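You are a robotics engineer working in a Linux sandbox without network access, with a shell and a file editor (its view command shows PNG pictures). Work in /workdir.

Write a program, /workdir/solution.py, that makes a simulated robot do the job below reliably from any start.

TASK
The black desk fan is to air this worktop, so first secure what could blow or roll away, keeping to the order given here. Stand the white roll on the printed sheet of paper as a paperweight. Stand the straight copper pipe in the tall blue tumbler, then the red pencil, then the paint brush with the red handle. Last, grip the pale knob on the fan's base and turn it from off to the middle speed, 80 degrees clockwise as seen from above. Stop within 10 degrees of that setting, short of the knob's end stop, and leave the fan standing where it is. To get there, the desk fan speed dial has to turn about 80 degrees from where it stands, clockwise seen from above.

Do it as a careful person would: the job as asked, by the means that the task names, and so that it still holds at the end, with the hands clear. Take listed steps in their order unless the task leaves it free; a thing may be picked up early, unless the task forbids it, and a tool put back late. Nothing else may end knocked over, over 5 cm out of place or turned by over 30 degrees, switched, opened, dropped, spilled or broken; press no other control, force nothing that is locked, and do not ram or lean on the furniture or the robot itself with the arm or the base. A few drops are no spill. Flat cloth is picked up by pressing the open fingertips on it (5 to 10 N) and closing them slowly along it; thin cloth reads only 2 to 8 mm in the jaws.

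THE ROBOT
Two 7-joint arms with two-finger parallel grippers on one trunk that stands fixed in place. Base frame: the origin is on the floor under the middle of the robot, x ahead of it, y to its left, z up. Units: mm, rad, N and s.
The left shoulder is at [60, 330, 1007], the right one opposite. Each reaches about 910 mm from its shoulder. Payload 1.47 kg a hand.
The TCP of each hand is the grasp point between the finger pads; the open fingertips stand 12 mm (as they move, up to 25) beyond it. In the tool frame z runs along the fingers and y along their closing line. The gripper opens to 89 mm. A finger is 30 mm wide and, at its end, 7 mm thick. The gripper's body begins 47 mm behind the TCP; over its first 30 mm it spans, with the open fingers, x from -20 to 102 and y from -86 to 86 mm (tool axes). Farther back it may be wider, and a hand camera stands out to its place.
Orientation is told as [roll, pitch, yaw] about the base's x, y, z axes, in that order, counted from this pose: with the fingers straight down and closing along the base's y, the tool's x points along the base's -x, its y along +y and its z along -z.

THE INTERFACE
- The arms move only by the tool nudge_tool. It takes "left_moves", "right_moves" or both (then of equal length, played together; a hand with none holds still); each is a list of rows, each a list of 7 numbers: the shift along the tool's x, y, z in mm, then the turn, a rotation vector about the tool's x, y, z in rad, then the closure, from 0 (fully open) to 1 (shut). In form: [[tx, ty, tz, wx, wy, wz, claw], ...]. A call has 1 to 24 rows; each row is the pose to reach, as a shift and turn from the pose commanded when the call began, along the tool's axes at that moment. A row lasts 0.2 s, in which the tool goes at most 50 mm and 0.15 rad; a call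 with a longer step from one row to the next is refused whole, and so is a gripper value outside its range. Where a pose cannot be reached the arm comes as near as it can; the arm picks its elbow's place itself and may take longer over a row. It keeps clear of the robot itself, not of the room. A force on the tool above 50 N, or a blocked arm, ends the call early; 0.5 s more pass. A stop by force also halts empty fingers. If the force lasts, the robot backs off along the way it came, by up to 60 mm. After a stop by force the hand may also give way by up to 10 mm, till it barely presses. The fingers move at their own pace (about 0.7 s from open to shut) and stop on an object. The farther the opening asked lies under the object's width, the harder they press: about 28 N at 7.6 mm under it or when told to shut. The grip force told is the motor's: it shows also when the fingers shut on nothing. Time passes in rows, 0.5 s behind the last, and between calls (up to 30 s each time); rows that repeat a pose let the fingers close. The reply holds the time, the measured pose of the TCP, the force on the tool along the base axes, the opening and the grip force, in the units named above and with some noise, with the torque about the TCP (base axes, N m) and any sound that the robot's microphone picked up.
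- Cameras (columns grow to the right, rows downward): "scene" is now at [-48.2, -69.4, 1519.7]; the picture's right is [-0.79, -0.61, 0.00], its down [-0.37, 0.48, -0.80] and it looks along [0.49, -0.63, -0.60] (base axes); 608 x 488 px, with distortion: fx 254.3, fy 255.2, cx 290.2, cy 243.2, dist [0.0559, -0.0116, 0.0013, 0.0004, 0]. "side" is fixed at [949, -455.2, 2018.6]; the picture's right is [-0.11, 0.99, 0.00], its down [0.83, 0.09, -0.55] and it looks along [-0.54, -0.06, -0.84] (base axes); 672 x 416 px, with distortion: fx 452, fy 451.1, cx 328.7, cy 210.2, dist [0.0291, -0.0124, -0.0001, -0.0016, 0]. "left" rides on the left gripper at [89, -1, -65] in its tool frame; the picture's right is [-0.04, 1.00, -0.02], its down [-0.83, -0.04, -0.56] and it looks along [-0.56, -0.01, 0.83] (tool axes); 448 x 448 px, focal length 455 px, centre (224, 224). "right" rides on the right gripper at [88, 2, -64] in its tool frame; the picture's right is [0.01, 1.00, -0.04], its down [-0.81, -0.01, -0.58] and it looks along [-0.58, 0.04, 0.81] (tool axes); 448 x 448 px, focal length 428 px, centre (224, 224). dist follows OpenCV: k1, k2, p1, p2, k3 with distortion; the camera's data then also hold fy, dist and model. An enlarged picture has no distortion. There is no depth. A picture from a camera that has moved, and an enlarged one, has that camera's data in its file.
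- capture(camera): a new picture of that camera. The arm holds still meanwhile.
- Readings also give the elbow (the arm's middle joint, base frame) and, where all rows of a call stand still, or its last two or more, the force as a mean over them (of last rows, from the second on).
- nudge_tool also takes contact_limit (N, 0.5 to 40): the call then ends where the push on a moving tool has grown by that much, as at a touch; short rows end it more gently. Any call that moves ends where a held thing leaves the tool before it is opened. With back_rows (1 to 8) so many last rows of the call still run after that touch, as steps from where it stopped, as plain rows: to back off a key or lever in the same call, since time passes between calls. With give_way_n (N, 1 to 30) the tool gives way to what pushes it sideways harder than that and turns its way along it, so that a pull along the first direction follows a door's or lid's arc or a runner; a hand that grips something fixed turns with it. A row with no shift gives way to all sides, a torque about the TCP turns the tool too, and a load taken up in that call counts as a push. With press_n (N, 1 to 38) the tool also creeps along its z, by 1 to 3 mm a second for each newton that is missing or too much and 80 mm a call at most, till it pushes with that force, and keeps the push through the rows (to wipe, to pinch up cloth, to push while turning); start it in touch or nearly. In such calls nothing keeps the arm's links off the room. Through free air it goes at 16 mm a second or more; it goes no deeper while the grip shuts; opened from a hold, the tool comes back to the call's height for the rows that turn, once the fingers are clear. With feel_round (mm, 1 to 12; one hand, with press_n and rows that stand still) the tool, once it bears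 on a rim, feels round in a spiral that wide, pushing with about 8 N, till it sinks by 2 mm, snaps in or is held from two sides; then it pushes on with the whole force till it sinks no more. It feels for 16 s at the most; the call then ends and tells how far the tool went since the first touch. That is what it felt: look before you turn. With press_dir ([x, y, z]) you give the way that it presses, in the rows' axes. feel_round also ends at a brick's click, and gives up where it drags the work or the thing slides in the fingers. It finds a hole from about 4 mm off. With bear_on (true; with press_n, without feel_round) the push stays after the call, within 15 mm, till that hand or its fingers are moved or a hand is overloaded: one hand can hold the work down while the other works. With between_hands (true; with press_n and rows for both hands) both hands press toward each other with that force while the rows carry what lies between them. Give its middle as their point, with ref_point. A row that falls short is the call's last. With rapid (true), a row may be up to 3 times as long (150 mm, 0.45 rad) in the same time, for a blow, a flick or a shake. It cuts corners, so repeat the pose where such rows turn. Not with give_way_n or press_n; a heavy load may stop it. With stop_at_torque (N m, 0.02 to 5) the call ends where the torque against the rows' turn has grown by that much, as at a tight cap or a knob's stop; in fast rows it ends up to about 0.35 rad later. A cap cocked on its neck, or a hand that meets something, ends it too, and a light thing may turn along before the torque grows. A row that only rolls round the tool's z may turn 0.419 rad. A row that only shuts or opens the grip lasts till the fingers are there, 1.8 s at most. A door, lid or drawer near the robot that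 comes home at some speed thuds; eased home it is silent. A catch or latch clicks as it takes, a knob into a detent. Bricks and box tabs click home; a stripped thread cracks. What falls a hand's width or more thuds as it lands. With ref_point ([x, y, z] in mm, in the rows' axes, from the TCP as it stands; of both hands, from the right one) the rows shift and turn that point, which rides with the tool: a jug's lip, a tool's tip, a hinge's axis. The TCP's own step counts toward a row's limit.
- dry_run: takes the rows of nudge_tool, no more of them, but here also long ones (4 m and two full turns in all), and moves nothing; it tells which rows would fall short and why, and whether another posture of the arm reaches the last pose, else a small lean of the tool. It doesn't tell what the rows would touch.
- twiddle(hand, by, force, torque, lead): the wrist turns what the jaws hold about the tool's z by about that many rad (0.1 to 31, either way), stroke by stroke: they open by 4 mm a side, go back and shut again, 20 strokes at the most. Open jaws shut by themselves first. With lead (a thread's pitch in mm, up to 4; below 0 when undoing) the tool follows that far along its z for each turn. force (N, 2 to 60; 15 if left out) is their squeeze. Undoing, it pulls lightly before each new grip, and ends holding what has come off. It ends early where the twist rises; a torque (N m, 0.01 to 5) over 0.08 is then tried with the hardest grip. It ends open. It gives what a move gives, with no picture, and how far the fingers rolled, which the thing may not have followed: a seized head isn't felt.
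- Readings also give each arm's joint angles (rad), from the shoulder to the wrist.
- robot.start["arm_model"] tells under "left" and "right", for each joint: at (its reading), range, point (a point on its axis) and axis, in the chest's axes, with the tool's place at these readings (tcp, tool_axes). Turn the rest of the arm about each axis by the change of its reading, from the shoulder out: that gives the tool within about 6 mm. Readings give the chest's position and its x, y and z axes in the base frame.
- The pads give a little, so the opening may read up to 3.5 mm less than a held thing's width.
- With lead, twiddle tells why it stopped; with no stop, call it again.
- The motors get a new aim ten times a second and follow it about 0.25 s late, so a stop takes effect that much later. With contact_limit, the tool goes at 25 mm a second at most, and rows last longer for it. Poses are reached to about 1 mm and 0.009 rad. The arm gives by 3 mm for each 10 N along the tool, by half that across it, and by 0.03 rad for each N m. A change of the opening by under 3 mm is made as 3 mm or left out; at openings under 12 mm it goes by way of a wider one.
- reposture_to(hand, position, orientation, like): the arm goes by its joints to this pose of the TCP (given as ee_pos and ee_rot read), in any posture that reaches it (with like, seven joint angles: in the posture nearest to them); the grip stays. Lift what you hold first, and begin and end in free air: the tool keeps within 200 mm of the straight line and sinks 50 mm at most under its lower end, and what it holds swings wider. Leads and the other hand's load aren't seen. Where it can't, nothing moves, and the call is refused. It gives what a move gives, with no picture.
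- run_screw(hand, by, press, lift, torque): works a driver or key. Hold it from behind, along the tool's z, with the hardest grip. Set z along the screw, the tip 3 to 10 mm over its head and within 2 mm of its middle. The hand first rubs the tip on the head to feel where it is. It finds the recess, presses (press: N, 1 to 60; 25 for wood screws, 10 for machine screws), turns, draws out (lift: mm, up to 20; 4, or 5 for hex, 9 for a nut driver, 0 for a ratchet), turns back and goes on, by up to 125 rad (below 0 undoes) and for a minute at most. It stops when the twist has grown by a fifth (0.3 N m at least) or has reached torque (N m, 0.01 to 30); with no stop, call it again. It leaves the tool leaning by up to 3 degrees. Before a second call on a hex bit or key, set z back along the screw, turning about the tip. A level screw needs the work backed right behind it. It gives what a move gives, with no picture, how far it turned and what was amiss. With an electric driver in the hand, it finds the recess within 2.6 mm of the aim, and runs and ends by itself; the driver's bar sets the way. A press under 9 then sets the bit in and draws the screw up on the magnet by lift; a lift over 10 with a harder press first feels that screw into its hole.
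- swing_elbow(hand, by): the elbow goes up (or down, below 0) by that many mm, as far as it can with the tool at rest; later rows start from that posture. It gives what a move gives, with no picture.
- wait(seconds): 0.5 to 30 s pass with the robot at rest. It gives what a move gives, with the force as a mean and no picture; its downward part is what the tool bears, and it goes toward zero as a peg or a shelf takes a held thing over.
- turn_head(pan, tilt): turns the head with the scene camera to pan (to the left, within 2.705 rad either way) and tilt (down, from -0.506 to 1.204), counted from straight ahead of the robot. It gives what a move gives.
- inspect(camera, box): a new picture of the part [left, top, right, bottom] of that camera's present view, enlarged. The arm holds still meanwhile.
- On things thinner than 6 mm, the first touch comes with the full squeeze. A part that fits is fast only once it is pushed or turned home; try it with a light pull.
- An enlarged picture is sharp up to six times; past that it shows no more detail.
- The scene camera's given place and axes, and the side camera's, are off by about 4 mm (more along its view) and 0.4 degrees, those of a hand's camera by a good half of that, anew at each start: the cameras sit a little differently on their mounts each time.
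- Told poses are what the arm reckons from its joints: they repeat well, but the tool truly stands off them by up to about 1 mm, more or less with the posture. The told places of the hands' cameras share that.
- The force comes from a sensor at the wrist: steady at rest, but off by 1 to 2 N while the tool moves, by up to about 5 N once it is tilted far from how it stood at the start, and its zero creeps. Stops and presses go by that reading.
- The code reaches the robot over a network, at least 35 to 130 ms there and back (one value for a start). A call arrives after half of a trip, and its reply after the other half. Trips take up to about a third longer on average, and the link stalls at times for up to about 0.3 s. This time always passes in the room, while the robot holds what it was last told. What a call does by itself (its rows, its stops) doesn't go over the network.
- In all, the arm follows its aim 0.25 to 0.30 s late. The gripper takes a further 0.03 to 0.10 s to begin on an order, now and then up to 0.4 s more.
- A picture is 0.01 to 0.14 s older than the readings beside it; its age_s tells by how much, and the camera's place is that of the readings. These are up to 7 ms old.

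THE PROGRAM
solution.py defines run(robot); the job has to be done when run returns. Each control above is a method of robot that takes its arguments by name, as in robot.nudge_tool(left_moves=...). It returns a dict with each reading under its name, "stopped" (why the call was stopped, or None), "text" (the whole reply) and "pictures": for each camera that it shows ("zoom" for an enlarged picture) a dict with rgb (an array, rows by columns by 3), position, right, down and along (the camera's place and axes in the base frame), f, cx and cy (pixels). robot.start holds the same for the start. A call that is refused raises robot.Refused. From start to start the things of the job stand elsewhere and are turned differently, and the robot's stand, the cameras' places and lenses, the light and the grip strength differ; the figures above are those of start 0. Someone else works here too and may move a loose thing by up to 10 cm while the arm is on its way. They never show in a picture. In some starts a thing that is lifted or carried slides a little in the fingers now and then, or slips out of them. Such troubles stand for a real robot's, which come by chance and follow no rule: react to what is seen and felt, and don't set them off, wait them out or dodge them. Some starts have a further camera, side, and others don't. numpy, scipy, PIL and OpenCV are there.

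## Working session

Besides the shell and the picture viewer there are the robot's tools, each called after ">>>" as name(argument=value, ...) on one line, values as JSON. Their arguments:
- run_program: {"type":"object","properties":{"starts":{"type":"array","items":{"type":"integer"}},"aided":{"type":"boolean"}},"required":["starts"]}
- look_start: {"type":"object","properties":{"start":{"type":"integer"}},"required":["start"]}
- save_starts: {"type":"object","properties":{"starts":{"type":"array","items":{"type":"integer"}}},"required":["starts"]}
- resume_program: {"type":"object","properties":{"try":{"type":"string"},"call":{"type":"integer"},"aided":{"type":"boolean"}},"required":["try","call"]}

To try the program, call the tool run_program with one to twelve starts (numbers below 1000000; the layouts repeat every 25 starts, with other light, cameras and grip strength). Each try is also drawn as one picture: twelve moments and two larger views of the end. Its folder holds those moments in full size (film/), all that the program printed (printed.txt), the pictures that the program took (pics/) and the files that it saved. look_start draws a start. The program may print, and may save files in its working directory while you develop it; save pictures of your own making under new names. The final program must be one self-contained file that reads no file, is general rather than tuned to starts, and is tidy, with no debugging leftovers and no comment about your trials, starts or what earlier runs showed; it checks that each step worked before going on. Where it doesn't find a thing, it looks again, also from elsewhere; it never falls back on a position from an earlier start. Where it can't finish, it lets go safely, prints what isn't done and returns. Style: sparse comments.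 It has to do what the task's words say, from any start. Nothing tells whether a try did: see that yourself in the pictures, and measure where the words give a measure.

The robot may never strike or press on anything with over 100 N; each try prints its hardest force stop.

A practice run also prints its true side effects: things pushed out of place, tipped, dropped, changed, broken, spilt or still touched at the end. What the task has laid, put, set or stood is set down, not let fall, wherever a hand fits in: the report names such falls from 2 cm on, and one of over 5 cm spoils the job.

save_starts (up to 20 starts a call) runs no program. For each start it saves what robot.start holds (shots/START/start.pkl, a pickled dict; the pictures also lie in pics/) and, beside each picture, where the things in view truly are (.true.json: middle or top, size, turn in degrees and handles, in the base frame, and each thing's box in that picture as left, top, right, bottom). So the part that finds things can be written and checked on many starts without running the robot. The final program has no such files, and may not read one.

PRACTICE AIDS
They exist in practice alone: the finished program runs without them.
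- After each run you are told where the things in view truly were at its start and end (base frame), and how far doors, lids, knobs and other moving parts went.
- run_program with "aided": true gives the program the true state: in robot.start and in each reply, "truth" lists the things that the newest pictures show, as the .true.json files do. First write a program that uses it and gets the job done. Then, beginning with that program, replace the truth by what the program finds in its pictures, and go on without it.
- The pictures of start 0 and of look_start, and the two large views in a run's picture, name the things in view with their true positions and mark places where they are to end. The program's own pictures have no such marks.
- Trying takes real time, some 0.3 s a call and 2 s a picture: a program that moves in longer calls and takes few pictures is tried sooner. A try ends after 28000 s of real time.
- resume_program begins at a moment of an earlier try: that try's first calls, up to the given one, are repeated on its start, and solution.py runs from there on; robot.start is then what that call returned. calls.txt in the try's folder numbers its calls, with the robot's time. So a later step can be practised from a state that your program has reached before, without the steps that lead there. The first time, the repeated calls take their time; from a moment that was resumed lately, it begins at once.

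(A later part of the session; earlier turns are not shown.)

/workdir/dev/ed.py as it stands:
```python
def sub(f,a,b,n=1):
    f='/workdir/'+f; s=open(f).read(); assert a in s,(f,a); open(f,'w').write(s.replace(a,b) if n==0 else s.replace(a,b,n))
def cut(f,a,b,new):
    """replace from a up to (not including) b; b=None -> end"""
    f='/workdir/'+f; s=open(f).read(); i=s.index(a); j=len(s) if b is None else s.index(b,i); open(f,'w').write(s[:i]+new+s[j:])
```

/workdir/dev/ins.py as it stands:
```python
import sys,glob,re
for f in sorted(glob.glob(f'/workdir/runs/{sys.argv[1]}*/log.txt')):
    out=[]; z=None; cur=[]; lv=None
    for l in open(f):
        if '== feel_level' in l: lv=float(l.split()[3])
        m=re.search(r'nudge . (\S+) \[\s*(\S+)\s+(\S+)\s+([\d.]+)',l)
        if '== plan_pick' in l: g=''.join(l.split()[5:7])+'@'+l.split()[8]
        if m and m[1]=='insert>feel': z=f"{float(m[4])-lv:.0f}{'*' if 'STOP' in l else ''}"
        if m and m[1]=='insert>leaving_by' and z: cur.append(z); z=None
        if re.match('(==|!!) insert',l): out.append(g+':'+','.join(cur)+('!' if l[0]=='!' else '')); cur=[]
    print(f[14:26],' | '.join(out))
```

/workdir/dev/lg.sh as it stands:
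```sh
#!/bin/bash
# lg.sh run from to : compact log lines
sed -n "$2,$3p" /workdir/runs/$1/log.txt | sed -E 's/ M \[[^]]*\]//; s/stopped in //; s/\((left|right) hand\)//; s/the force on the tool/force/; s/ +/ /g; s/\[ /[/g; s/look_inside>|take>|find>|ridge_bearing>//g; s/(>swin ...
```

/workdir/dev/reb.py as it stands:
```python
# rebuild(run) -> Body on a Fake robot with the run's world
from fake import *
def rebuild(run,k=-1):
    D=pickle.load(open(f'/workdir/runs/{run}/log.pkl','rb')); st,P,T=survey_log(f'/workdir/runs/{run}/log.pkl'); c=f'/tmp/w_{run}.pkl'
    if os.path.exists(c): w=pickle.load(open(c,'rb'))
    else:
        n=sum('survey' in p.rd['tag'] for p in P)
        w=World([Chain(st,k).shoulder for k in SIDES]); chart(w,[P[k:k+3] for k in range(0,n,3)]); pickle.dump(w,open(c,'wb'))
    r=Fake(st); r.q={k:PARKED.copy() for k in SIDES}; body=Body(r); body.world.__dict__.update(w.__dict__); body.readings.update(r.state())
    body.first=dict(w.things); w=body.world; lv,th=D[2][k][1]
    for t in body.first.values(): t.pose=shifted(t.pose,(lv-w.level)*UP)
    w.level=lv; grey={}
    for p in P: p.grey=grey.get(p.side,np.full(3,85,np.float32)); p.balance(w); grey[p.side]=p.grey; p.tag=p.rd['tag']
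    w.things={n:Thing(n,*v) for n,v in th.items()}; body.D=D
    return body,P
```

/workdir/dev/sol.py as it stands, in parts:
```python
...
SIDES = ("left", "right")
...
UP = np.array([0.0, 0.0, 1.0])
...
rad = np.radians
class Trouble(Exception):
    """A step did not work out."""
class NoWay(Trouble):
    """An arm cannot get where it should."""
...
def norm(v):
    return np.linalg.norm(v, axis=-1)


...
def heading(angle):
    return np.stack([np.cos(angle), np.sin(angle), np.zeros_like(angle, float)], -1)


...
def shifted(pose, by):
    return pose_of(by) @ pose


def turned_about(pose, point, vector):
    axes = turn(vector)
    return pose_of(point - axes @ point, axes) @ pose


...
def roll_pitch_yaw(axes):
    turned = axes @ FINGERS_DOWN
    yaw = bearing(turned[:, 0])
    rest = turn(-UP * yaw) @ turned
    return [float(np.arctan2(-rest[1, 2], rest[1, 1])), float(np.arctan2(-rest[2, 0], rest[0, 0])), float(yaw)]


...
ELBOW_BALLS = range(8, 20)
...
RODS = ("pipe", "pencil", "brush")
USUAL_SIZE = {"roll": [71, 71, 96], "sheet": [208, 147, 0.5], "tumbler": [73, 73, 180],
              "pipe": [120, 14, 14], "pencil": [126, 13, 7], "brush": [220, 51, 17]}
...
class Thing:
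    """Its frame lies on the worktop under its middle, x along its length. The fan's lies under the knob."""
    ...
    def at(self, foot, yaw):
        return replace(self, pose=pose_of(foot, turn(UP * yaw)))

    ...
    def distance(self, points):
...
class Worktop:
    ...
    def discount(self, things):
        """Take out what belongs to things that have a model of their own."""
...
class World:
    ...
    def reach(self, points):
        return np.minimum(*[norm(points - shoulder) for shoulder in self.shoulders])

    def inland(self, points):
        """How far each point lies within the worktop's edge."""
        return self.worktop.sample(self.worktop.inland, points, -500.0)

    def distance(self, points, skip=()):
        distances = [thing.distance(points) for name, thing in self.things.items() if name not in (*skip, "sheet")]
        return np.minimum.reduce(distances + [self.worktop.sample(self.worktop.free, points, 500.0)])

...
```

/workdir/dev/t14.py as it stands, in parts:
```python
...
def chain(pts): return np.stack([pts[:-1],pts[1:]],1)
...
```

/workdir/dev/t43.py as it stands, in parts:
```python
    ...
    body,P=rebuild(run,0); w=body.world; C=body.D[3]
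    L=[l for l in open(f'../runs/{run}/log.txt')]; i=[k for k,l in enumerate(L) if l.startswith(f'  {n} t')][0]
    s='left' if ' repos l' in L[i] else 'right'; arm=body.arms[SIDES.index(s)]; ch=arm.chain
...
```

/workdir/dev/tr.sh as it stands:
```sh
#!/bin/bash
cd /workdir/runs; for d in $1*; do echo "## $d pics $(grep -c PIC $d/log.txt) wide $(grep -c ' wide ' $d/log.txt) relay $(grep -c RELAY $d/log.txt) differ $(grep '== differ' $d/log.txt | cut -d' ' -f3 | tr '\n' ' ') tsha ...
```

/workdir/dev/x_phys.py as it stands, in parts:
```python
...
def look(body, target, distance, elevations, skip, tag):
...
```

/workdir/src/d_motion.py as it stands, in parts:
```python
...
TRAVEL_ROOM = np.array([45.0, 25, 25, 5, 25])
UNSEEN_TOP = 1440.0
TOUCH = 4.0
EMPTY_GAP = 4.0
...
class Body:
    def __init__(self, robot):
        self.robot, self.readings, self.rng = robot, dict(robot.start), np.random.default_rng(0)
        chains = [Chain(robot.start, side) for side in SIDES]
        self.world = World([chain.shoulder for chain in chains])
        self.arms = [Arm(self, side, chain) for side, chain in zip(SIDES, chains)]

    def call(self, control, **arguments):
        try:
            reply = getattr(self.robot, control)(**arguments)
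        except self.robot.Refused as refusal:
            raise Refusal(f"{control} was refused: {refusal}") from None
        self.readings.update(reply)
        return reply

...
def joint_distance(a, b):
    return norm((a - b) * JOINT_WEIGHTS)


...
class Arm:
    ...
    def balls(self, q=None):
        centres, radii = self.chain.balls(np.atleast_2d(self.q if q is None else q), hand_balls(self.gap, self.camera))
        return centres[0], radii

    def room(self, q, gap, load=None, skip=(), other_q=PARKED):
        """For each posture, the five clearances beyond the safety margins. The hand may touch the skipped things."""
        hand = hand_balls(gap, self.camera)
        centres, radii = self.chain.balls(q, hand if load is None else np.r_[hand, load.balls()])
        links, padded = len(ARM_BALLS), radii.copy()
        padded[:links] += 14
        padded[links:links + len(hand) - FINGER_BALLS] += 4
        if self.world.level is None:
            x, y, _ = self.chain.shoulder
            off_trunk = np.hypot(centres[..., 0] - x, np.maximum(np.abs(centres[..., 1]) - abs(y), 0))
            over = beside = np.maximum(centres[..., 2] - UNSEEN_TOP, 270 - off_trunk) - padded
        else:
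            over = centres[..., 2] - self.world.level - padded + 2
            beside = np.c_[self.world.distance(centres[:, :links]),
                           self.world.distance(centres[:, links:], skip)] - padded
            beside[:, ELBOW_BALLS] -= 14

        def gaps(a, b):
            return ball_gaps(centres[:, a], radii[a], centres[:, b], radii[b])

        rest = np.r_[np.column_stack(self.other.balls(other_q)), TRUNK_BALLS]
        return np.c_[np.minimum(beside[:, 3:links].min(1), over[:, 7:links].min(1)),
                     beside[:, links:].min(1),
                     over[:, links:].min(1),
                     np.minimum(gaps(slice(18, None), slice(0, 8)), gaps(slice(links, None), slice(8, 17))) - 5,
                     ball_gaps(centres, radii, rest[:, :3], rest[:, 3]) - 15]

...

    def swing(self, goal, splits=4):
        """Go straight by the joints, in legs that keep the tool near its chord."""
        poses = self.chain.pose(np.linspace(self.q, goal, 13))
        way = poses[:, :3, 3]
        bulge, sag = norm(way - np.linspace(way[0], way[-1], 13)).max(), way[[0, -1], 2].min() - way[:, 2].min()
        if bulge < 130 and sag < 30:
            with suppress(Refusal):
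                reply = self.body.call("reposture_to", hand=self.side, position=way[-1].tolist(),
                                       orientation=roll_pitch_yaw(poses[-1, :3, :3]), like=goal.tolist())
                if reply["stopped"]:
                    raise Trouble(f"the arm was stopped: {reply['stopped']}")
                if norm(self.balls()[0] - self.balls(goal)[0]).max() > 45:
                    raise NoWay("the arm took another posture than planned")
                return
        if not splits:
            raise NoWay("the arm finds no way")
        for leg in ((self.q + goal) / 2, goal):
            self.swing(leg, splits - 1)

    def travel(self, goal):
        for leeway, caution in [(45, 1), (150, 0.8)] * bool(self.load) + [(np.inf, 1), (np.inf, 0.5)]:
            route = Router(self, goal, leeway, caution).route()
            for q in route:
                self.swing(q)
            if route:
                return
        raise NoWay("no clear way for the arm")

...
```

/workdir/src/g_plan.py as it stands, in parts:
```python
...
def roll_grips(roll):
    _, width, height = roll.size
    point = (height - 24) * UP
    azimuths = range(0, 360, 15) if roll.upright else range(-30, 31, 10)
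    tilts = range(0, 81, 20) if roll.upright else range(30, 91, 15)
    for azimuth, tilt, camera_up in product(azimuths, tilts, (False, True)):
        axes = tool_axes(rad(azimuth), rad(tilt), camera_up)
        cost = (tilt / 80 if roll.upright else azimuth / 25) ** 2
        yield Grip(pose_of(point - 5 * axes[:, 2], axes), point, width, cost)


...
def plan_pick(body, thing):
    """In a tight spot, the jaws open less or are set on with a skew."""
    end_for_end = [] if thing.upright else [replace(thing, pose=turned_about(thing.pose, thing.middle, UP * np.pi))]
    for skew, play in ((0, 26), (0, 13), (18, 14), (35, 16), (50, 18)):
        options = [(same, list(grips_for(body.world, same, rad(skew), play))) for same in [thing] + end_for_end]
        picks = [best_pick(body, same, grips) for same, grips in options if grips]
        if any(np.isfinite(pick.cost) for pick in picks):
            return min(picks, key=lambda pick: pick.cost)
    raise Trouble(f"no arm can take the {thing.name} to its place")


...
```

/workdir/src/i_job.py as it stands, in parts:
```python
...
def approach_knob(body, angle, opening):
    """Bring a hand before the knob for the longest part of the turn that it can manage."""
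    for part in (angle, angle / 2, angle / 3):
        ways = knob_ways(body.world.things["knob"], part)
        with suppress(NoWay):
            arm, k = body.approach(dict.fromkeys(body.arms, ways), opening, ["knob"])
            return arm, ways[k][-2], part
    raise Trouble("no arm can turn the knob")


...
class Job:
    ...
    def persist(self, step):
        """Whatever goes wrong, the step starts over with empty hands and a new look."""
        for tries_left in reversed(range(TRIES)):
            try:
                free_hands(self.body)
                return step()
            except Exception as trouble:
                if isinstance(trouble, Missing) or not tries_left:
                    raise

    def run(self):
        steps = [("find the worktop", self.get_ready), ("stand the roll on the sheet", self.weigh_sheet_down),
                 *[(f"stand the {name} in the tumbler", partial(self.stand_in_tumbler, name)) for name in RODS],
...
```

```bash
cd /workdir/dev && grep -h REFUSED ../runs/02[0-4]*/log.txt | sed -E 's/.*refused: //' | sort | uniq -c; python3 - <<'E'
from ed import *
cut('src/d_motion.py','    def swing(self, goal, splits=4):','    def travel(self, goal):','''    def reposture(self, goal, splits=3):
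        pose = self.chain.pose(goal)
        try:
            reply = self.body.call("reposture_to", hand=self.side, position=pose[:3, 3].tolist(),
                                   orientation=roll_pitch_yaw(pose[:3, :3]), like=goal.tolist())
        except Refusal:
            if not splits:
                raise NoWay("the arm finds no way") from None
            for leg in ((self.q + goal) / 2, goal):
                self.reposture(leg, splits - 1)
            return
        if reply["stopped"]:
            raise Trouble(f"the arm was stopped: {reply['stopped']}")
        if norm(self.balls()[0] - self.balls(goal)[0]).max() > 45:
            raise NoWay("the arm took another posture than planned")

    def swing(self, goal):
        """Go straight by the joints. The arm may stray within a leg, so legs are short where there is little room."""
        q = np.linspace(self.q, goal, 101)[1:]
        room = self.room(q, self.gap, self.load)[:, :2].min(1)
        legs = np.cumsum(joint_distance(self.q, q[0]) / np.interp(room, [0, 100], [0.1, 0.35]))
        for k in np.searchsorted(legs, np.linspace(0, legs[-1], int(legs[-1]) + 2)[1:]):
            self.reposture(q[k])

''')
E
cat t8.py par.sh; grep -n 'Someone\|moved' ../runs/024_start409/calls.txt | head -3
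```

```text
     53 it found no way there; nothing moved
from fake import *
def true_world(T):
    z,th=true_things(T); w=World([np.array([60,y,1007.]) for y in(330,-330)]); w.level=z
    k=th.pop('knob'); v=T.get('desk fan vanes')
    sh=th['sheet']; 
    yaw=bearing(-np.array(v['axis'])) if v else bearing(-sh.pose[:3,0]*np.sign(sh.pose[:3,0]@sh.foot))
    th['fan']=Thing('fan',None,np.full(3,th['tumbler'].size[2]/180*400)).at([*k.foot[:2],z],yaw)
    pts=np.array([t.foot+90*heading(a) for t in th.values() for a in np.arange(6.)])
    hull=cv2.convexHull(pts[:,:2].astype(np.float32))
    g=np.array([[x,y,z] for x in np.arange(pts[:,0].min(),pts[:,0].max(),7) for y in np.arange(pts[:,1].min(),pts[:,1].max(),7) if cv2.pointPolygonTest(hull,(x,y),False)>0])
    w.worktop=Worktop(z,g,np.ones(len(g),bool)); w.things=th; th['knob']=knob_of(th['fan'])
    return w,k
if __name__=='__main__':
  for s in map(int,sys.argv[1:]):
    d,T=shot(s); w,k=true_world(T)
    r=Fake(d); r.q={k:PARKED.copy() for k in SIDES}; body=Body(r); body.world.__dict__.update(w.__dict__); body.readings.update(r.state())
    out=[]; t=time.time()
    for n in ('roll','pipe','pencil','brush'):
        try:
            p=plan_pick(body,w.things[n]); G=p.grip.pose
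            tilt=np.degrees(np.arccos(-G[2,2]))*(1 if n=='roll' else -np.sign(G[0,2]*G[0,3]+1e-9) if n!='brush' else np.sign(G[0,2]))
            fall=seat_for(p.arm,w.things[n],p.grip,heading(np.pi)).end[2]-5 if n in RODS else 0
            out.append(f"{n}:{p.arm.side[0]} t{tilt:.0f}{'u' if G[2,0]>0 else 'd'} f{fall:.0f} c{p.cost:.1f}{' RELAY' if p.relay is not None else ''}{' SKEW%.0f a%.0f'%(np.degrees(p.grip.skew),p.grip.point[0]) if p.grip.skew else ''}")
        except Trouble as e: out.append(n+':FAIL')
        if n=='roll': w.things[n]=w.things[n].at(w.things['sheet'].foot,0.)
        else: del w.things[n]
    print(s,' | '.join(out),round(time.time()-t),flush=True)
#!/bin/bash
# par.sh script args... : split args over two processes
export OMP_NUM_THREADS=1 OPENBLAS_NUM_THREADS=1; s=$1; shift; n=$((($#+1)/2))
python3 $s "${@:1:$n}" > /tmp/a.txt 2>&1 & python3 $s "${@:$((n+1))}" > /tmp/b.txt 2>&1; wait; cat /tmp/a.txt /tmp/b.txt | sed 's/np.float64//g'
```

```bash
cd /workdir/dev && python3 - <<'E'
from ed import *
sub('src/d_motion.py','padded[:links] += 14','padded[:links] += self.body.margin')
sub('src/d_motion.py','beside[:, ELBOW_BALLS] -= 14','beside[:, ELBOW_BALLS] -= self.body.margin')
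sub('src/d_motion.py','''        self.arms = [Arm(self, side, chain) for side, chain in zip(SIDES, chains)]
''','''        self.arms = [Arm(self, side, chain) for side, chain in zip(SIDES, chains)]
        self.margin = LINK_MARGIN
''')
sub('src/d_motion.py','UNSEEN_TOP = 1440.0\n','LINK_MARGIN = 14.0\nUNSEEN_TOP = 1440.0\n')
sub('src/g_plan.py','range(0, 81, 20) if roll.upright','(0, 20, 40, 50, 60, 70, 80) if roll.upright')
E
./build.sh dev/x_log.py
cat > t45.py <<'E'
# planner stress test on logged worlds
from reb import *
import re,sys
def fresh(run):
    body,P=rebuild(run); w=body.world; txt=open(f'../runs/{run}/log.txt').read(); th={}
    for n in USUAL_SIZE:
        m=re.search(r"== find \['%s'\] \[([^]]*)\] yaw (-?\d+) \[([^]]*)\]"%n,txt)
        th[n]=Thing(n,None,np.array(m[3].split(),float)).at(np.array(m[1].split(),float),rad(float(m[2])))
    th.update(fan=w.things['fan'],knob=w.things['knob']); w.things=th; w.worktop.discount(th.values())
    return body
def cases(body,rng,n):
    w=body.world; base=dict(w.things); order=['roll',*RODS]
    def stage(name):
        th=dict(base)
        for o in order[:order.index(name)]:
            if o=='roll': th[o]=th[o].at(th['sheet'].foot,0.)
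            else: del th[o]
        return th
    def free(t,skip):
        b=t.balls(); pts=b[:,:3]*[1,1,0]+(w.level+5)*UP
        return (w.distance(pts,skip)-b[:,3]).min()>3 and w.inland(pts).min()>15 and w.reach(t.middle)<900 and (t.name=='tumbler' or norm((t.middle-w.things['tumbler'].foot)[:2])>45)
    for name in order:
        for kind in ('moved','dropped','goal'):
            for k in range(n):
                for _ in range(100):
                    w.things=stage(name); who=name if kind!='goal' else 'sheet' if name=='roll' else 'tumbler'; t=w.things[who]
                    if kind=='dropped':
                        g=w.things['sheet' if name=='roll' else 'tumbler'].foot
                        t=t.at(t.foot+(g-t.foot)*rng.uniform(0,1)+rng.normal(0,50,3)*[1,1,0],rng.uniform(0,6.28))
                        if name=='roll': t=replace(t,pose=shifted(turned_about(t.pose,t.middle,t.pose[:3,1]*np.pi/2),(t.size[0]-t.size[2])/2*UP))
                    else: t=t.at(t.foot+rng.uniform(60,100)*heading(rng.uniform(0,6.28)),t.yaw)
                    if who=='sheet' or free(t,[who]): break
                else: continue
                w.things[who]=t; yield name,kind
if __name__=='__main__':
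  for run in sys.argv[1:]:
    body=fresh(run); w=body.world; out=[]; N=0; t0=time.time()
    for name,kind in cases(body,np.random.default_rng(int(run[-3:])),2):
        N+=1
        for body.margin in (14,7):
            try: plan_pick(body,w.things[name]); break
            except Trouble:
                out.append(f'{name}/{kind}/{body.margin} r{w.reach(w.things[name].middle):.0f}')
                if body.margin==7: pickle.dump((run,name,kind,dict(w.things)),open(f'/tmp/noplan_{run[-3:]}_{N}.pkl','wb'))
    print(run,N,round(time.time()-t0),out,flush=True)
E
rm -f /tmp/noplan_*; timeout 560 ./par.sh t45.py 024_start400 024_start401 024_start402 024_start403
```

```text
024_start400 24 70 []
024_start401 24 69 []
024_start402 24 62 []
024_start403 24 111 []
```

```bash
cd /workdir/dev && python3 - <<'E'
from ed import *
sub('src/i_job.py','''        """Whatever goes wrong, the step starts over with empty hands and a new look."""
''','''        """Whatever goes wrong, the step starts over with empty hands and a new look."""
        self.body.margin = LINK_MARGIN
''')
sub('src/i_job.py','''                if isinstance(trouble, Missing) or not tries_left:
                    raise
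''','''                if isinstance(trouble, Missing) or not tries_left:
                    raise
                if isinstance(trouble, NoWay):
                    self.body.margin = max(0.8 * self.body.margin, LINK_MARGIN / 2)
''')
sub('src/i_job.py','raise Trouble("no arm can turn the knob")','raise NoWay("no arm can turn the knob")')
sub('src/g_plan.py','raise Trouble(f"no arm can take','raise NoWay(f"no arm can take')
E
./build.sh dev/x_log.py
(nohup ./par.sh t45.py 024_start404 024_start405 023_start331 024_start407 023_start333 023_start334 017_start310 024_start411 020_start312 023_start338 023_start339 020_start315 020_start316 020_start317 020_start318 020_start319 020_start320 023_start346 020_start322 020_start323 023_start324 > /tmp/stress.txt 2>&1 &)
```

```text
(no output)
```

>>> run_program(starts=[406,408,409,410])

```text
start 406: the program ran to its end; ended at 489 s after 348 calls; force stops 0; side effects: none; picture: runs/034_start406/film.png
truly, at the start (base frame, mm): masking film roll middle [692.0, -634.0, 970.0], turned -61.0 degrees; delivery note middle [447.0, -887.0, 922.0], its own corners [[481.0, -759.0, 922.0], [338.0, -813.0, 922.0], [413.0, -1015.0, 922.0], [556.0, -962.0, 922.0]], 100% lying open; copper pipe offcut middle [397.0, -577.0, 929.0], turned -53.0 degrees; tall tumbler middle [260.0, -686.0, 1015.0], turned 4.0 degrees; carpenters pencil middle [428.0, -453.0, 926.0], turned 7.0 degrees; paint brush middle [604.0, -694.0, 931.0], turned -43.0 degrees; desk fan speed dial middle [96.0, -872.0, 971.0], turned to 0.0 degrees (shut 0.0, open 120.0); drink shaker lid middle [655.0, -469.0, 1125.0], turned 141.0 degrees
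truly, at the end (base frame, mm): masking film roll middle [445.0, -888.0, 971.0], turned 179.0 degrees; delivery note middle [447.0, -887.0, 922.0], its own corners [[481.0, -759.0, 922.0], [338.0, -812.0, 922.0], [413.0, -1015.0, 922.0], [556.0, -962.0, 922.0]], 100% lying open; copper pipe offcut middle [260.0, -699.0, 988.0], turned 90.0 degrees; tall tumbler middle [260.0, -686.0, 1015.0], turned 4.0 degrees; carpenters pencil middle [258.0, -687.0, 985.0], turned 176.0 degrees; paint brush middle [255.0, -681.0, 1039.0], turned -112.0 degrees; desk fan speed dial middle [95.0, -872.0, 971.0], turned to 81.3 degrees (shut 0.0, open 120.0)
truly, parts that move: desk fan speed dial turns from 0 (shut) to 120 (open) degrees: 0 at the start, 0 to 81.3 on the way, 81.3 at the end; desk fan vanes turns from 0 (shut) to 180 (open) degrees: 0 at the start, 0 to 146179 on the way, 146179 at the end

start 408: the program ran to its end; ended at 498 s after 332 calls; force stops 0; side effects: none; picture: runs/034_start408/film.png
truly, at the start (base frame, mm): masking film roll middle [768.0, 848.0, 944.0], turned -151.0 degrees; delivery note middle [778.0, 519.0, 897.0], its own corners [[697.0, 619.0, 897.0], [657.0, 476.0, 897.0], [859.0, 419.0, 897.0], [899.0, 561.0, 897.0]], 100% lying open; copper pipe offcut middle [674.0, 634.0, 904.0], turned 11.0 degrees; tall tumbler middle [540.0, 832.0, 987.0], turned -95.0 degrees; carpenters pencil middle [477.0, 877.0, 900.0], turned 87.0 degrees; paint brush middle [740.0, 739.0, 905.0], turned -176.0 degrees; desk fan speed dial middle [539.0, 193.0, 944.0], turned to 0.0 degrees (shut 0.0, open 120.0); desk fan vanes middle [565.0, 204.0, 1162.0], turned to 0.0 degrees (shut 0.0, open 180.0); desk fan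 middle [604.0, 220.0, 1096.0], turned -68.0 degrees
truly, at the end (base frame, mm): masking film roll middle [779.0, 520.0, 944.0], turned 116.0 degrees; delivery note middle [779.0, 519.0, 897.0], its own corners [[699.0, 619.0, 897.0], [657.0, 477.0, 897.0], [859.0, 418.0, 897.0], [900.0, 560.0, 897.0]], 100% lying open; copper pipe offcut middle [531.0, 843.0, 961.0], turned -16.0 degrees; tall tumbler middle [540.0, 832.0, 987.0], turned -95.0 degrees; carpenters pencil middle [545.0, 841.0, 961.0], turned -75.0 degrees; paint brush middle [540.0, 832.0, 1010.0], turned 96.0 degrees; desk fan speed dial middle [539.0, 193.0, 944.0], turned to 80.1 degrees (shut 0.0, open 120.0)
truly, parts that move: desk fan speed dial turns from 0 (shut) to 120 (open) degrees: 0 at the start, 0 to 80.1 on the way, 80.1 at the end; desk fan vanes turns from 0 (shut) to 180 (open) degrees: 0 at the start, 0 to 69397.4 on the way, 69397.4 at the end; shallow glass cupboard door turns from 0 (shut) to 100 (open) degrees: 19.7 at the start, 19.7 to 19.7 on the way, 19.7 at the end

start 409: the program ran to its end; ended at 467 s after 318 calls; force stops 0; side effects: none; picture: runs/034_start409/film.png
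truly, at the start (base frame, mm): masking film roll middle [677.0, 875.0, 889.0], turned -172.0 degrees; delivery note middle [743.0, 532.0, 845.0], its own corners [[667.0, 624.0, 845.0], [631.0, 492.0, 845.0], [819.0, 440.0, 845.0], [855.0, 573.0, 845.0]], 100% lying open; copper pipe offcut middle [531.0, 691.0, 851.0], turned -166.0 degrees; tall tumbler middle [432.0, 645.0, 928.0], turned -8.0 degrees; carpenters pencil middle [490.0, 776.0, 848.0], turned 166.0 degrees; paint brush middle [698.0, 751.0, 852.0], turned 149.0 degrees; desk fan speed dial middle [527.0, 199.0, 889.0], turned to 0.0 degrees (shut 0.0, open 120.0); desk fan vanes middle [548.0, 215.0, 1091.0], turned to 0.0 degrees (shut 0.0, open 180.0); desk fan middle [579.0, 238.0, 1030.0], turned -52.0 degrees
truly, at the end (base frame, mm): masking film roll middle [741.0, 533.0, 889.0], turned 157.0 degrees; delivery note middle [742.0, 533.0, 845.0], its own corners [[666.0, 625.0, 845.0], [630.0, 492.0, 845.0], [818.0, 441.0, 845.0], [854.0, 573.0, 845.0]], 100% lying open; copper pipe offcut middle [435.0, 659.0, 905.0], turned -106.0 degrees; tall tumbler middle [432.0, 645.0, 928.0], turned -8.0 degrees; carpenters pencil middle [422.0, 647.0, 904.0], turned 133.0 degrees; paint brush middle [435.0, 646.0, 949.0], turned 126.0 degrees; desk fan speed dial middle [526.0, 199.0, 889.0], turned to 79.9 degrees (shut 0.0, open 120.0)
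truly, parts that move: desk fan speed dial turns from 0 (shut) to 120 (open) degrees: 0 at the start, 0 to 79.9 on the way, 79.9 at the end; desk fan vanes turns from 0 (shut) to 180 (open) degrees: 0 at the start, 0 to 110587 on the way, 110587 at the end; shallow glass cupboard door turns from 0 (shut) to 100 (open) degrees: 0 at the start, 0 to 0 on the way, 0 at the end; shallow china cupboard door turns from 0 (shut) to 100 (open) degrees: 0 at the start, 0 to 0 on the way, 0 at the end

start 410: the program ran to its end; ended at 643 s after 424 calls; force stops 0; side effects: none; picture: runs/034_start410/film.png
truly, at the start (base frame, mm): masking film roll middle [507.0, 798.0, 992.0], turned -46.0 degrees; delivery note middle [713.0, 507.0, 944.0], its own corners [[582.0, 541.0, 943.0], [637.0, 395.0, 943.0], [844.0, 473.0, 944.0], [789.0, 619.0, 943.0]], 100% lying open; copper pipe offcut middle [285.0, 579.0, 951.0], turned 61.0 degrees; tall tumbler middle [440.0, 396.0, 1038.0], turned 162.0 degrees; carpenters pencil middle [284.0, 446.0, 947.0], turned 141.0 degrees; paint brush middle [546.0, 669.0, 952.0], turned -139.0 degrees; desk fan speed dial middle [701.0, 107.0, 993.0], turned to 0.0 degrees (shut 0.0, open 120.0)
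truly, at the end (base frame, mm): masking film roll middle [724.0, 504.0, 992.0], turned 165.0 degrees; delivery note middle [710.0, 492.0, 944.0], its own corners [[575.0, 506.0, 943.0], [652.0, 370.0, 943.0], [845.0, 479.0, 944.0], [768.0, 615.0, 944.0]], 100% lying open; copper pipe offcut middle [455.0, 392.0, 1011.0], turned -153.0 degrees; tall tumbler middle [441.0, 396.0, 1038.0], turned 162.0 degrees; carpenters pencil middle [439.0, 421.0, 1014.0], turned 102.0 degrees; paint brush middle [436.0, 393.0, 1064.0], turned 20.0 degrees; desk fan speed dial middle [703.0, 106.0, 993.0], turned to 82.1 degrees (shut 0.0, open 120.0)
truly, parts that move: desk fan speed dial turns from 0 (shut) to 120 (open) degrees: 0 at the start, 0 to 82.1 on the way, 82.1 at the end; desk fan vanes turns from 0 (shut) to 180 (open) degrees: 0 at the start, 0 to 139741 on the way, 139741 at the end; shallow glass cupboard door turns from 0 (shut) to 100 (open) degrees: 0 at the start, 0 to 0 on the way, 0 at the end
```

```bash
cd /workdir/dev; ./tr.sh 034; grep -c REFUSED ../runs/034*/log.txt; grep -n "== find \['\(sheet\|roll\)\|== plan\|TROUBLE\|held thing" ../runs/034_start410/log.txt ../runs/024_start411/log.txt | cut -c9-170; cat /tmp/a.txt /tmp/b.txt
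```

```text
## 034_start406 pics 47 wide 0 relay 0 differ 1.08 0.66 0.7  tshare 1.0 1.0 1.0 
127:TROUBLE Trouble the roll is no longer where it was seen 
## 034_start408 pics 46 wide 0 relay 1 differ 0.84 0.71 0.77  tshare 1.0 1.0 1.0 
## 034_start409 pics 43 wide 0 relay 0 differ 0.92 0.61 0.67  tshare 0.98 1.0 1.0 
## 034_start410 pics 51 wide 0 relay 0 differ 1.16 0.54 0.98  tshare 0.99 0.99 0.99 
285:TROUBLE Trouble the arm was stopped: stopped (left hand): the held thing left the tool; the commanded pose is now the measured one 
358:TROUBLE Trouble the brush does not go down into the tumbler 
../runs/034_start406/log.txt:0
../runs/034_start408/log.txt:0
../runs/034_start409/log.txt:0
../runs/034_start410/log.txt:0
034_start410/log.txt:116:== find ['sheet'] [712.3 504.4 942.8] yaw 20 [222.  157.6   0.5]  cpu1
034_start410/log.txt:124:== find ['roll'] [507.4 798.2 942.8] yaw 0 [72.9 72.9 98.1]  cpu1
034_start410/log.txt:125:== plan_pick [] left tilt 40 d along 0 skew 0.0 open 89 cost 0.7  cpu2
034_start410/log.txt:161:== find ['roll'] [724.9 501.1 942.8] yaw 0 [72.1 72.1 97. ]  cpu4
034_start410/log.txt:168:== find ['sheet'] [704.8 489.  942.8] yaw 29 [220.6 156.9   0.5]  cpu1
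034_start410/log.txt:178:== plan_pick [] left tilt 15 u along 49 skew 0.0 open 41 cost 4.5  cpu2
034_start410/log.txt:221:== plan_pick [] left tilt 45 u along 52 skew 0.0 open 41 cost 3.5  cpu2
034_start410/log.txt:265:== plan_pick [] left tilt 15 u along -69 skew 0.0 open 80 cost 2.2  cpu2
034_start410/log.txt:283:  240 t329.6 repos l insert>swing>reposture [ 505.3  586.2 1073.4] F [ 0.5  0.6 -0.2] M [-0.09, 0.06, -0.04] g 0.0 STOP stopped (left han
034_start410/log.txt:284:!! insert [] Trouble the arm was stopped: stopped (left hand): the held thing left the tool; the commanded pose is now the measured one
034_start410/log.txt:285:TROUBLE Trouble the arm was stopped: stopped (left hand): the held thing left the tool; the commanded pose is now the measured one 
034_start410/log.txt:298:== plan_pick [] left tilt 0 d along -70 skew 0.0 open 74 cost 2.1  cpu2
034_start410/log.txt:358:TROUBLE Trouble the brush does not go down into the tumbler 
034_start410/log.txt:370:== plan_pick [] left tilt 0 d along -71 skew 0.0 open 81 cost 2.0  cpu3
024_start411/log.txt:57:== find ['sheet'] [808.3  38.1 921.6] yaw 164 [216.4 152.6   0.5]  cpu1
024_start411/log.txt:60:== find ['roll'] [813.8 395.7 921.6] yaw 0 [71.1 71.1 96. ]  cpu1
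024_start411/log.txt:61:== plan_pick [] left tilt 40 u along 0 skew 0.0 open 89 cost 0.6  cpu1
024_start411/log.txt:83:== find ['roll'] [809.1  37.3 921.6] yaw 0 [71.2 71.2 96.1]  cpu4
024_start411/log.txt:95:== find ['sheet'] [795.4   6.4 921.6] yaw 167 [215.7 151.9   0.5]  cpu2
024_start411/log.txt:105:== plan_pick [] left tilt 45 u along 47 skew 0.0 open 40 cost 3.8  cpu4
024_start411/log.txt:140:== plan_pick [] left tilt 45 u along 50 skew 0.0 open 39 cost 3.6  cpu4
024_start411/log.txt:178:== plan_pick [] left tilt 15 u along -67 skew 0.0 open 78 cost 1.7  cpu4
024_start404 24 99 ['roll/dropped/14 r849', 'roll/dropped/7 r849']
024_start405 24 93 []
023_start331 24 62 []
024_start407 24 69 []
023_start333 24 81 []
023_start334 24 147 ['roll/moved/14 r817', 'roll/moved/7 r817']
017_start310 24 62 []
024_start411 24 83 []
020_start312 24 58 []
023_start338 24 88 ['roll/moved/14 r895', 'roll/moved/7 r895', 'brush/moved/14 r899']
023_start339 24 59 []
020_start315 24 54 []
020_start316 24 67 []
020_start317 24 68 []
020_start318 24 41 []
020_start319 24 227 ['roll/moved/14 r722', 'roll/moved/7 r722', 'brush/moved/14 r800', 'brush/moved/7 r800', 'brush/goal/14 r766']
020_start320 24 57 []
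023_start346 24 64 []
020_start322 24 59 []
020_start323 24 72 []
023_start324 24 94 []
```

```bash
cd /workdir/dev && ./lg.sh 034_start410 125 160 150; echo; ./lg.sh 024_start411 61 83 150
```

```text
== plan_pick [] left tilt 40 d along 0 skew 0.0 open 89 cost 0.7 cpu2
 118 t155.1 repos l grasp>sw>reposture [536.3 673.4 1163. ] F [1.1 1.6 -0.6] g 88.8 
 119 t156.8 repos l grasp>sw>reposture [537.2 705.5 1151.2] F [0.9 1.4 -0.5] g 88.8 
 120 t158.6 repos l grasp>sw>reposture [536.1 733.2 1134.5] F [0.3 1.2 -0.2] g 88.8 
 121 t160.2 repos l grasp>sw>reposture [533.1 753.7 1117.9] F [0.6 1.3 -0.2] g 88.8 
 PIC 15 left check_place
== share roll 1.0
 123 t161.4 nudge l grasp>move [509.1 795.6 1061.6] F [0.7 1.1 -0.5] g 88.8 
 PIC 16 left check_place
== share roll 1.0
 125 t164.0 nudge l grasp>feel [508.6 795.4 1019.3] F [1. 1.2 -0.1] g 88.8 
 126 t165.5 nudge l grasp>jaws [508.7 795.5 1020.4] F [1.1 1.2 -0.5] g 72.4 
 127 t166.8 nudge l grasp>leaving_by [509. 795.1 1061.2] F [1. 1. 0.6] g 71.6 
== grasp [] cpu0
 128 t168.9 repos l set_down>sw>reposture [545.1 804.1 1078.3] F [0.5 1.3 -1.3] g 71.6 
 129 t170.2 repos l set_down>sw>reposture [630.7 687.9 1072.1] F [0.5 0.8 -0.9] g 71.6 
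 130 t171.8 repos l set_down>sw>reposture [706.9 496.7 1092.1] F [0.3 0.1 -0.8] g 71.6 
 131 t173.4 repos l set_down>sw>reposture [708.5 495.8 1070.2] F [0. 0.1 -0.6] g 71.6 
 132 t175.0 repos l set_down>sw>reposture [710. 506.2 1064.2] F [0.7 0.2 3.3] g 71.6 
 133 t176.0 nudge l set_down>lower>feel [709. 505.9 1064.3] F [0. -0.5 0.4] g 71.6 STOP row 2 : force changed by as much as was asked; the c 
 134 t177.4 nudge l set_down>jaws [709.1 505.9 1064.3] F [-0.3 -0.4 0.1] g 88.8 
 135 t179.3 nudge l set_down>leaving_by [667.7 531.3 1117.5] F [-0.4 -0.1 -0.3] g 88.8 
== set_down [] cpu0
 136 t180.6 repos l face>sw>reposture [654.1 645.3 1146.5] F [0.5 0.2 -0.2] g 88.8 
 137 t181.9 repos l face>sw>reposture [641. 701.8 1222.6] F [0.5 1.1 -0.5] g 88.8 
 138 t183.2 repos l face>sw>reposture [637.1 663.9 1278.9] F [0.6 1.5 -1. ] g 88.8 
 139 t184.6 repos l face>sw>reposture [616.5 572.6 1247.3] F [0.1 0.9 -1. ] g 88.8 
 140 t185.8 repos l face>sw>reposture [554.6 502.3 1166.5] F [-0.1 0.4 -0.7] g 88.8 
 PIC 17 left roll find el58 [4.4, 5.1, 5.4]
 142 t188.4 repos l face>sw>reposture [607.2 492.6 1254.7] F [0.2 0.7 -0.4] g 88.8 
 143 t189.7 repos l face>sw>reposture [637.2 468.9 1325. ] F [0.5 1.3 -1.1] g 88.8 
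 144 t190.9 repos l face>sw>reposture [645.8 437.2 1327.7] F [0.5 1.2 -0.9] g 88.8 
 145 t192.0 repos l face>sw>reposture [645.4 407. 1275.3] F [0.6 1.8 -1.7] g 88.8 
 146 t193.0 repos l face>sw>reposture [640.7 383.9 1215.5] F [0.9 1.6 -0.9] g 88.8 
 147 t194.0 repos l face>sw>reposture [635.7 367.4 1166.6] F [1.1 1.7 -1. ] g 88.8 
 PIC 18 left roll find el58 [5.2, 5.3, 5.8]

== plan_pick [] left tilt 40 u along 0 skew 0.0 open 89 cost 0.6 cpu1
 54 t104.7 repos l grasp>sw [777.3 358.9 1094.9] F [-0.3 0. -0.1] g 88.9 
 PIC 15 left check_place
== share roll 1.0
 56 t106.6 nudge l grasp>move [811.7 393.6 1037.5] F [0.3 0. -0.1] g 88.9 
 PIC 16 left check_place
== share roll 1.0
 58 t109.3 nudge l grasp>feel [811.5 393.7 996.8] F [0.1 0.2 0.4] g 88.9 
 59 t111.0 nudge l grasp>jaws [811.7 393.5 998.1] F [0.8 0.3 2.1] g 71.0 
 60 t112.3 nudge l grasp>leaving_by [811.2 393.5 1038.2] F [-0.7 0.1 1.5] g 70.7 
== grasp [] cpu0
 61 t114.3 repos l set_down>sw [842.9 285.3 1076.5] F [-0.1 0. -1.1] g 70.7 
 62 t116.0 repos l set_down>sw [806.1 40.5 1038.9] F [0.4 0.4 0.8] g 70.7 
 63 t117.2 nudge l set_down>lower>feel [806.2 39.7 1039.1] F [0.8 0.1 1.3] g 70.7 STOP row 3 : force changed by as much as was asked; the c 
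 64 t118.6 nudge l set_down>jaws [806.1 40. 1038.8] F [0.2 0.1 -0.3] g 88.9 
 65 t120.7 nudge l set_down>leaving_by [771.4 74.7 1095.2] F [0.2 0.1 -0.6] g 88.9 
== set_down [] cpu0
 66 t123.3 repos l face>sw [725. 175.1 1152.4] F [-0.1 0.1 -0.4] g 88.9 
 PIC 17 left roll find el58 [6.2, 6.4, 8.7]
 68 t127.7 repos l face>sw [685.4 148.5 1091.2] F [-0.1 0.3 -0.1] g 88.9 
 69 t130.4 repos l face>sw [647.2 33.8 1152.6] F [0.1 0.3 0. ] g 88.9 
 PIC 18 left roll find el58 [4.5, 5.5, 7.1]
== find ['roll'] [809.1 37.3 921.6] yaw 0 [71.2 71.2 96.1] cpu4
```

```bash
cd /workdir/dev && ./lg.sh 034_start410 298 410 150 | grep -v 'repos'; python3 ins.py 034; python3 ins.py 024
```

```text
== plan_pick [] left tilt 0 d along -70 skew 0.0 open 74 cost 2.1 cpu2
 250 t345.0 nudge l grasp>jaws [491.3 562.9 1164.6] F [0.9 1.5 -0.6] g 74.0 
 PIC 38 left check_place
== share brush 1.0
 256 t350.9 nudge l grasp>move [485.6 558.7 1005.9] F [-0.2 0.6 -0.1] g 74.0 
 PIC 39 left check_place
== share brush 1.0
 258 t353.4 nudge l grasp>lower>feel [485.1 559.5 965.5] F [0.4 0.6 0. ] g 74.0 
 259 t355.8 nudge l grasp>lower>feel [485.3 559.2 960. ] F [0.1 0.8 1. ] g 74.0 STOP row 9 : force changed by as much as was asked; the c 
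 260 t356.5 nudge l grasp>move [485. 559.4 966.4] F [0.2 0.8 -0.2] g 74.0 
 261 t358.4 nudge l grasp>jaws [484.8 559.6 966.3] F [0. 0.4 -0.3] g 54.4 
 262 t359.6 nudge l grasp>leaving_by [485. 559.5 1005.6] F [0.3 0.8 -0.6] g 53.6 
== grasp [] cpu0
 270 t374.8 nudge l insert>feel [426.4 390.4 1239.6] F [0.3 1.3 -0.7] g 53.6 
 271 t375.8 nudge l insert>feel [426.8 389.4 1239.8] F [0.2 1.2 -0.3] g 53.6 STOP row 2 : force changed by as much as was asked; the c 
 272 t378.2 nudge l insert>leaving_by [440.4 395.5 1351.1] F [0.6 0.9 -1.8] g 52.4 
 273 t382.9 nudge l insert>feel [426.3 389. 1268.6] F [0.2 1.2 -0.8] g 52.4 STOP row 21 : force changed by as much as was asked; the 
 274 t385.2 nudge l insert>leaving_by [434.7 400.9 1351.2] F [-0.2 1.1 -2. ] g 52.4 
 275 t390.6 nudge l insert>feel [427. 389.4 1250.3] F [0. 1.6 -0.1] g 52.4 STOP row 24 : force changed by as much as was asked; the 
 276 t393.0 nudge l insert>leaving_by [429.5 382.1 1350.5] F [0.6 0.8 -1.9] g 52.4 
 277 t398.6 nudge l insert>feel [426.9 390.7 1247.5] F [-0.5 0.9 0. ] g 52.4 STOP row 24 : force changed by as much as was asked; the 
 278 t401.8 nudge l insert>leaving_by [414. 383.5 1350.5] F [0.3 0.9 -2.1] g 52.4 
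 279 t407.7 nudge l insert>feel [426.3 390.3 1250.9] F [0. 1.2 -0.4] g 52.4 STOP row 24 : force changed by as much as was asked; the 
 280 t410.1 nudge l insert>leaving_by [440.7 395.9 1351.3] F [0.1 1.3 -2. ] g 52.4 
 281 t414.8 nudge l insert>feel [426.2 389.6 1267.9] F [0.6 0.8 -1.4] g 52.4 STOP row 21 : force changed by as much as was asked; the 
 282 t416.9 nudge l insert>leaving_by [424.6 399.8 1350.2] F [0. 1.4 -1.4] g 52.4 
 283 t422.7 nudge l insert>feel [426.9 388.3 1247.7] F [-0.8 1.3 -0.3] g 52.4 STOP row 24 : force changed by as much as was asked; the 
 284 t425.0 nudge l insert>leaving_by [412.8 386.5 1349.3] F [0.7 1.4 -1.9] g 52.4 
 285 t430.4 nudge l insert>feel [426.2 389.4 1250.8] F [0.2 1.5 0.7] g 52.4 
 286 t431.4 nudge l insert>feel [427.3 389.3 1250.7] F [0. 1.2 0.3] g 52.4 STOP row 2 : force changed by as much as was asked; the c 
 287 t433.8 nudge l insert>leaving_by [440.9 396.7 1351.9] F [0.1 1.7 -1.8] g 52.4 
 288 t435.0 nudge l insert>free_hands>jaws [440.7 396.7 1351.8] F [0.2 1.3 -1.7] g 52.4 
 299 t449.6 nudge l insert>free_hands>set_down>lower>feel [569.3 633.4 972.9] F [0.9 0.8 1.2] g 52.4 
 300 t452.0 nudge l insert>free_hands>set_down>lower>feel [569.4 633.3 965.1] F [0. 0.6 0.8] g 52.4 STOP row 9 : force changed by as much as was asked
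 301 t454.3 nudge l insert>free_hands>set_down>jaws [569.8 634.9 964.2] F [0. 0.6 -0.1] g 74.0 
 302 t456.5 nudge l insert>free_hands>set_down>leaving_by [570.2 633.6 1080.1] F [0.3 0.8 -0.1] g 74.0 
== set_down [] cpu0
== free_hands [] cpu1
!! insert [] Trouble the brush does not go down into the tumbler
TROUBLE Trouble the brush does not go down into the tumbler 
== free_hands [] cpu0
 303 t458.1 nudge l face>jaws [570.5 633.4 1080.7] F [0. 0.8 -0.1] g 88.8 
 PIC 40 left tumbler find el88 [0.5]
== find ['tumbler'] [439.2 396.2 942.8] yaw 0 [78.2 78.2 193. ] cpu1
 PIC 41 left brush find el75 [0.5]
== find ['brush'] [489. 639.3 942.8] yaw 178 [235.2 55.2 17. ] cpu1
== plan_pick [] left tilt 0 d along -71 skew 0.0 open 81 cost 2.0 cpu3
 311 t468.6 nudge l grasp>jaws [552.3 553.7 1164.5] F [0.5 1.7 -0.4] g 80.8 
 PIC 42 left check_place
== share brush 1.0
 315 t474.0 nudge l grasp>move [559. 636.8 1004.5] F [-0.2 0.7 0.2] g 80.8 
 PIC 43 left check_place
== share brush 1.0
 317 t476.5 nudge l grasp>lower>feel [559.5 636.1 962.3] F [-0.1 0.7 0.2] g 80.8 
 318 t478.8 nudge l grasp>lower>feel [559.3 636.6 957.9] F [0.1 0.9 0.6] g 80.8 STOP row 8 : force changed by as much as was asked; the c 
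 319 t479.5 nudge l grasp>move [559.3 636.1 964.8] F [0. 0.7 0. ] g 80.8 
 320 t480.9 nudge l grasp>jaws [559.7 636.1 965.1] F [-0.2 1. 0.2] g 53.6 
 321 t482.1 nudge l grasp>leaving_by [559. 637.1 1004.1] F [-0.1 0.4 -1.1] g 53.6 
== grasp [] cpu0
 332 t500.9 nudge l insert>feel [426.6 390.8 1245.1] F [0.4 1. -1.6] g 53.6 
 333 t505.2 nudge l insert>feel [427.3 391.4 1156.7] F [0.2 0.9 -1.4] g 53.6 
 PIC 44 left check_place
== share tumbler 0.99
 335 t506.9 nudge l insert>jaws [427.3 391.4 1156.7] F [0. 1. -0.8] g 74.8 
 336 t510.9 nudge l insert>leaving_by [440.3 396.4 1353.9] F [-0.1 0.9 -1. ] g 74.8 
== insert [] None cpu1
 337 t512.5 nudge l face>jaws [440.1 396.7 1353.7] F [0. 1. -1.] g 88.8 
 PIC 45 left tumbler find el88 [0.5, 6.2]
== find ['tumbler'] [441.4 394.5 942.8] yaw 0 [77.9 77.9 192.3] cpu1
== differ 0.98
== free_hands [] cpu0
034_start406 30u@48:186 | 30u@51:189 | 15u@-70:206
034_start408 30u@45:181 | 45u@49:209 | 15u@-65:204
034_start409 0d@-43:183 | 45u@46:173 | 30u@-38:194
034_start410 15u@49:198 | 45u@52:187 | 15u@-69:! | 0d@-70:297*,326*,307*,305*,308*,325*,305*,308*! | 0d@-71:214
024_start400 45u@44:171 | 45u@48:173 | 0d@-65:194
024_start401 30u@47:187 | 30u@-51:189 | 15u@-68:! | 0d@-70:318*,325*,305*,325*,305*,326*,306*,324*! | 0d@-70:315*,313*,318*,309*,300*,298*,318*,299*! | 0d@-70:301*,317*,319*,315*,317*,301*,298*,317*! | 0d@-68:210
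024_start402 15u@-49:198 | 45u@53:189 | 15u@-73:214
024_start403 60u@44:165 | 45u@47:205 | 15u@-64:201
024_start404 15u@42:173 | 45u@-46:197 | 30u@-60:192
024_start405 45u@44:169 | 45u@48:174 | 30u@-63:201
024_start406 30u@48:188 | 30u@51:190 | 15u@-70:207
024_start407 45u@49:182 | 45u@53:191 | 0d@-71:216
024_start408 30u@45:180
024_start409 
024_start410 
024_start411 45u@47:178 | 45u@50:182 | 15u@-67:210
```

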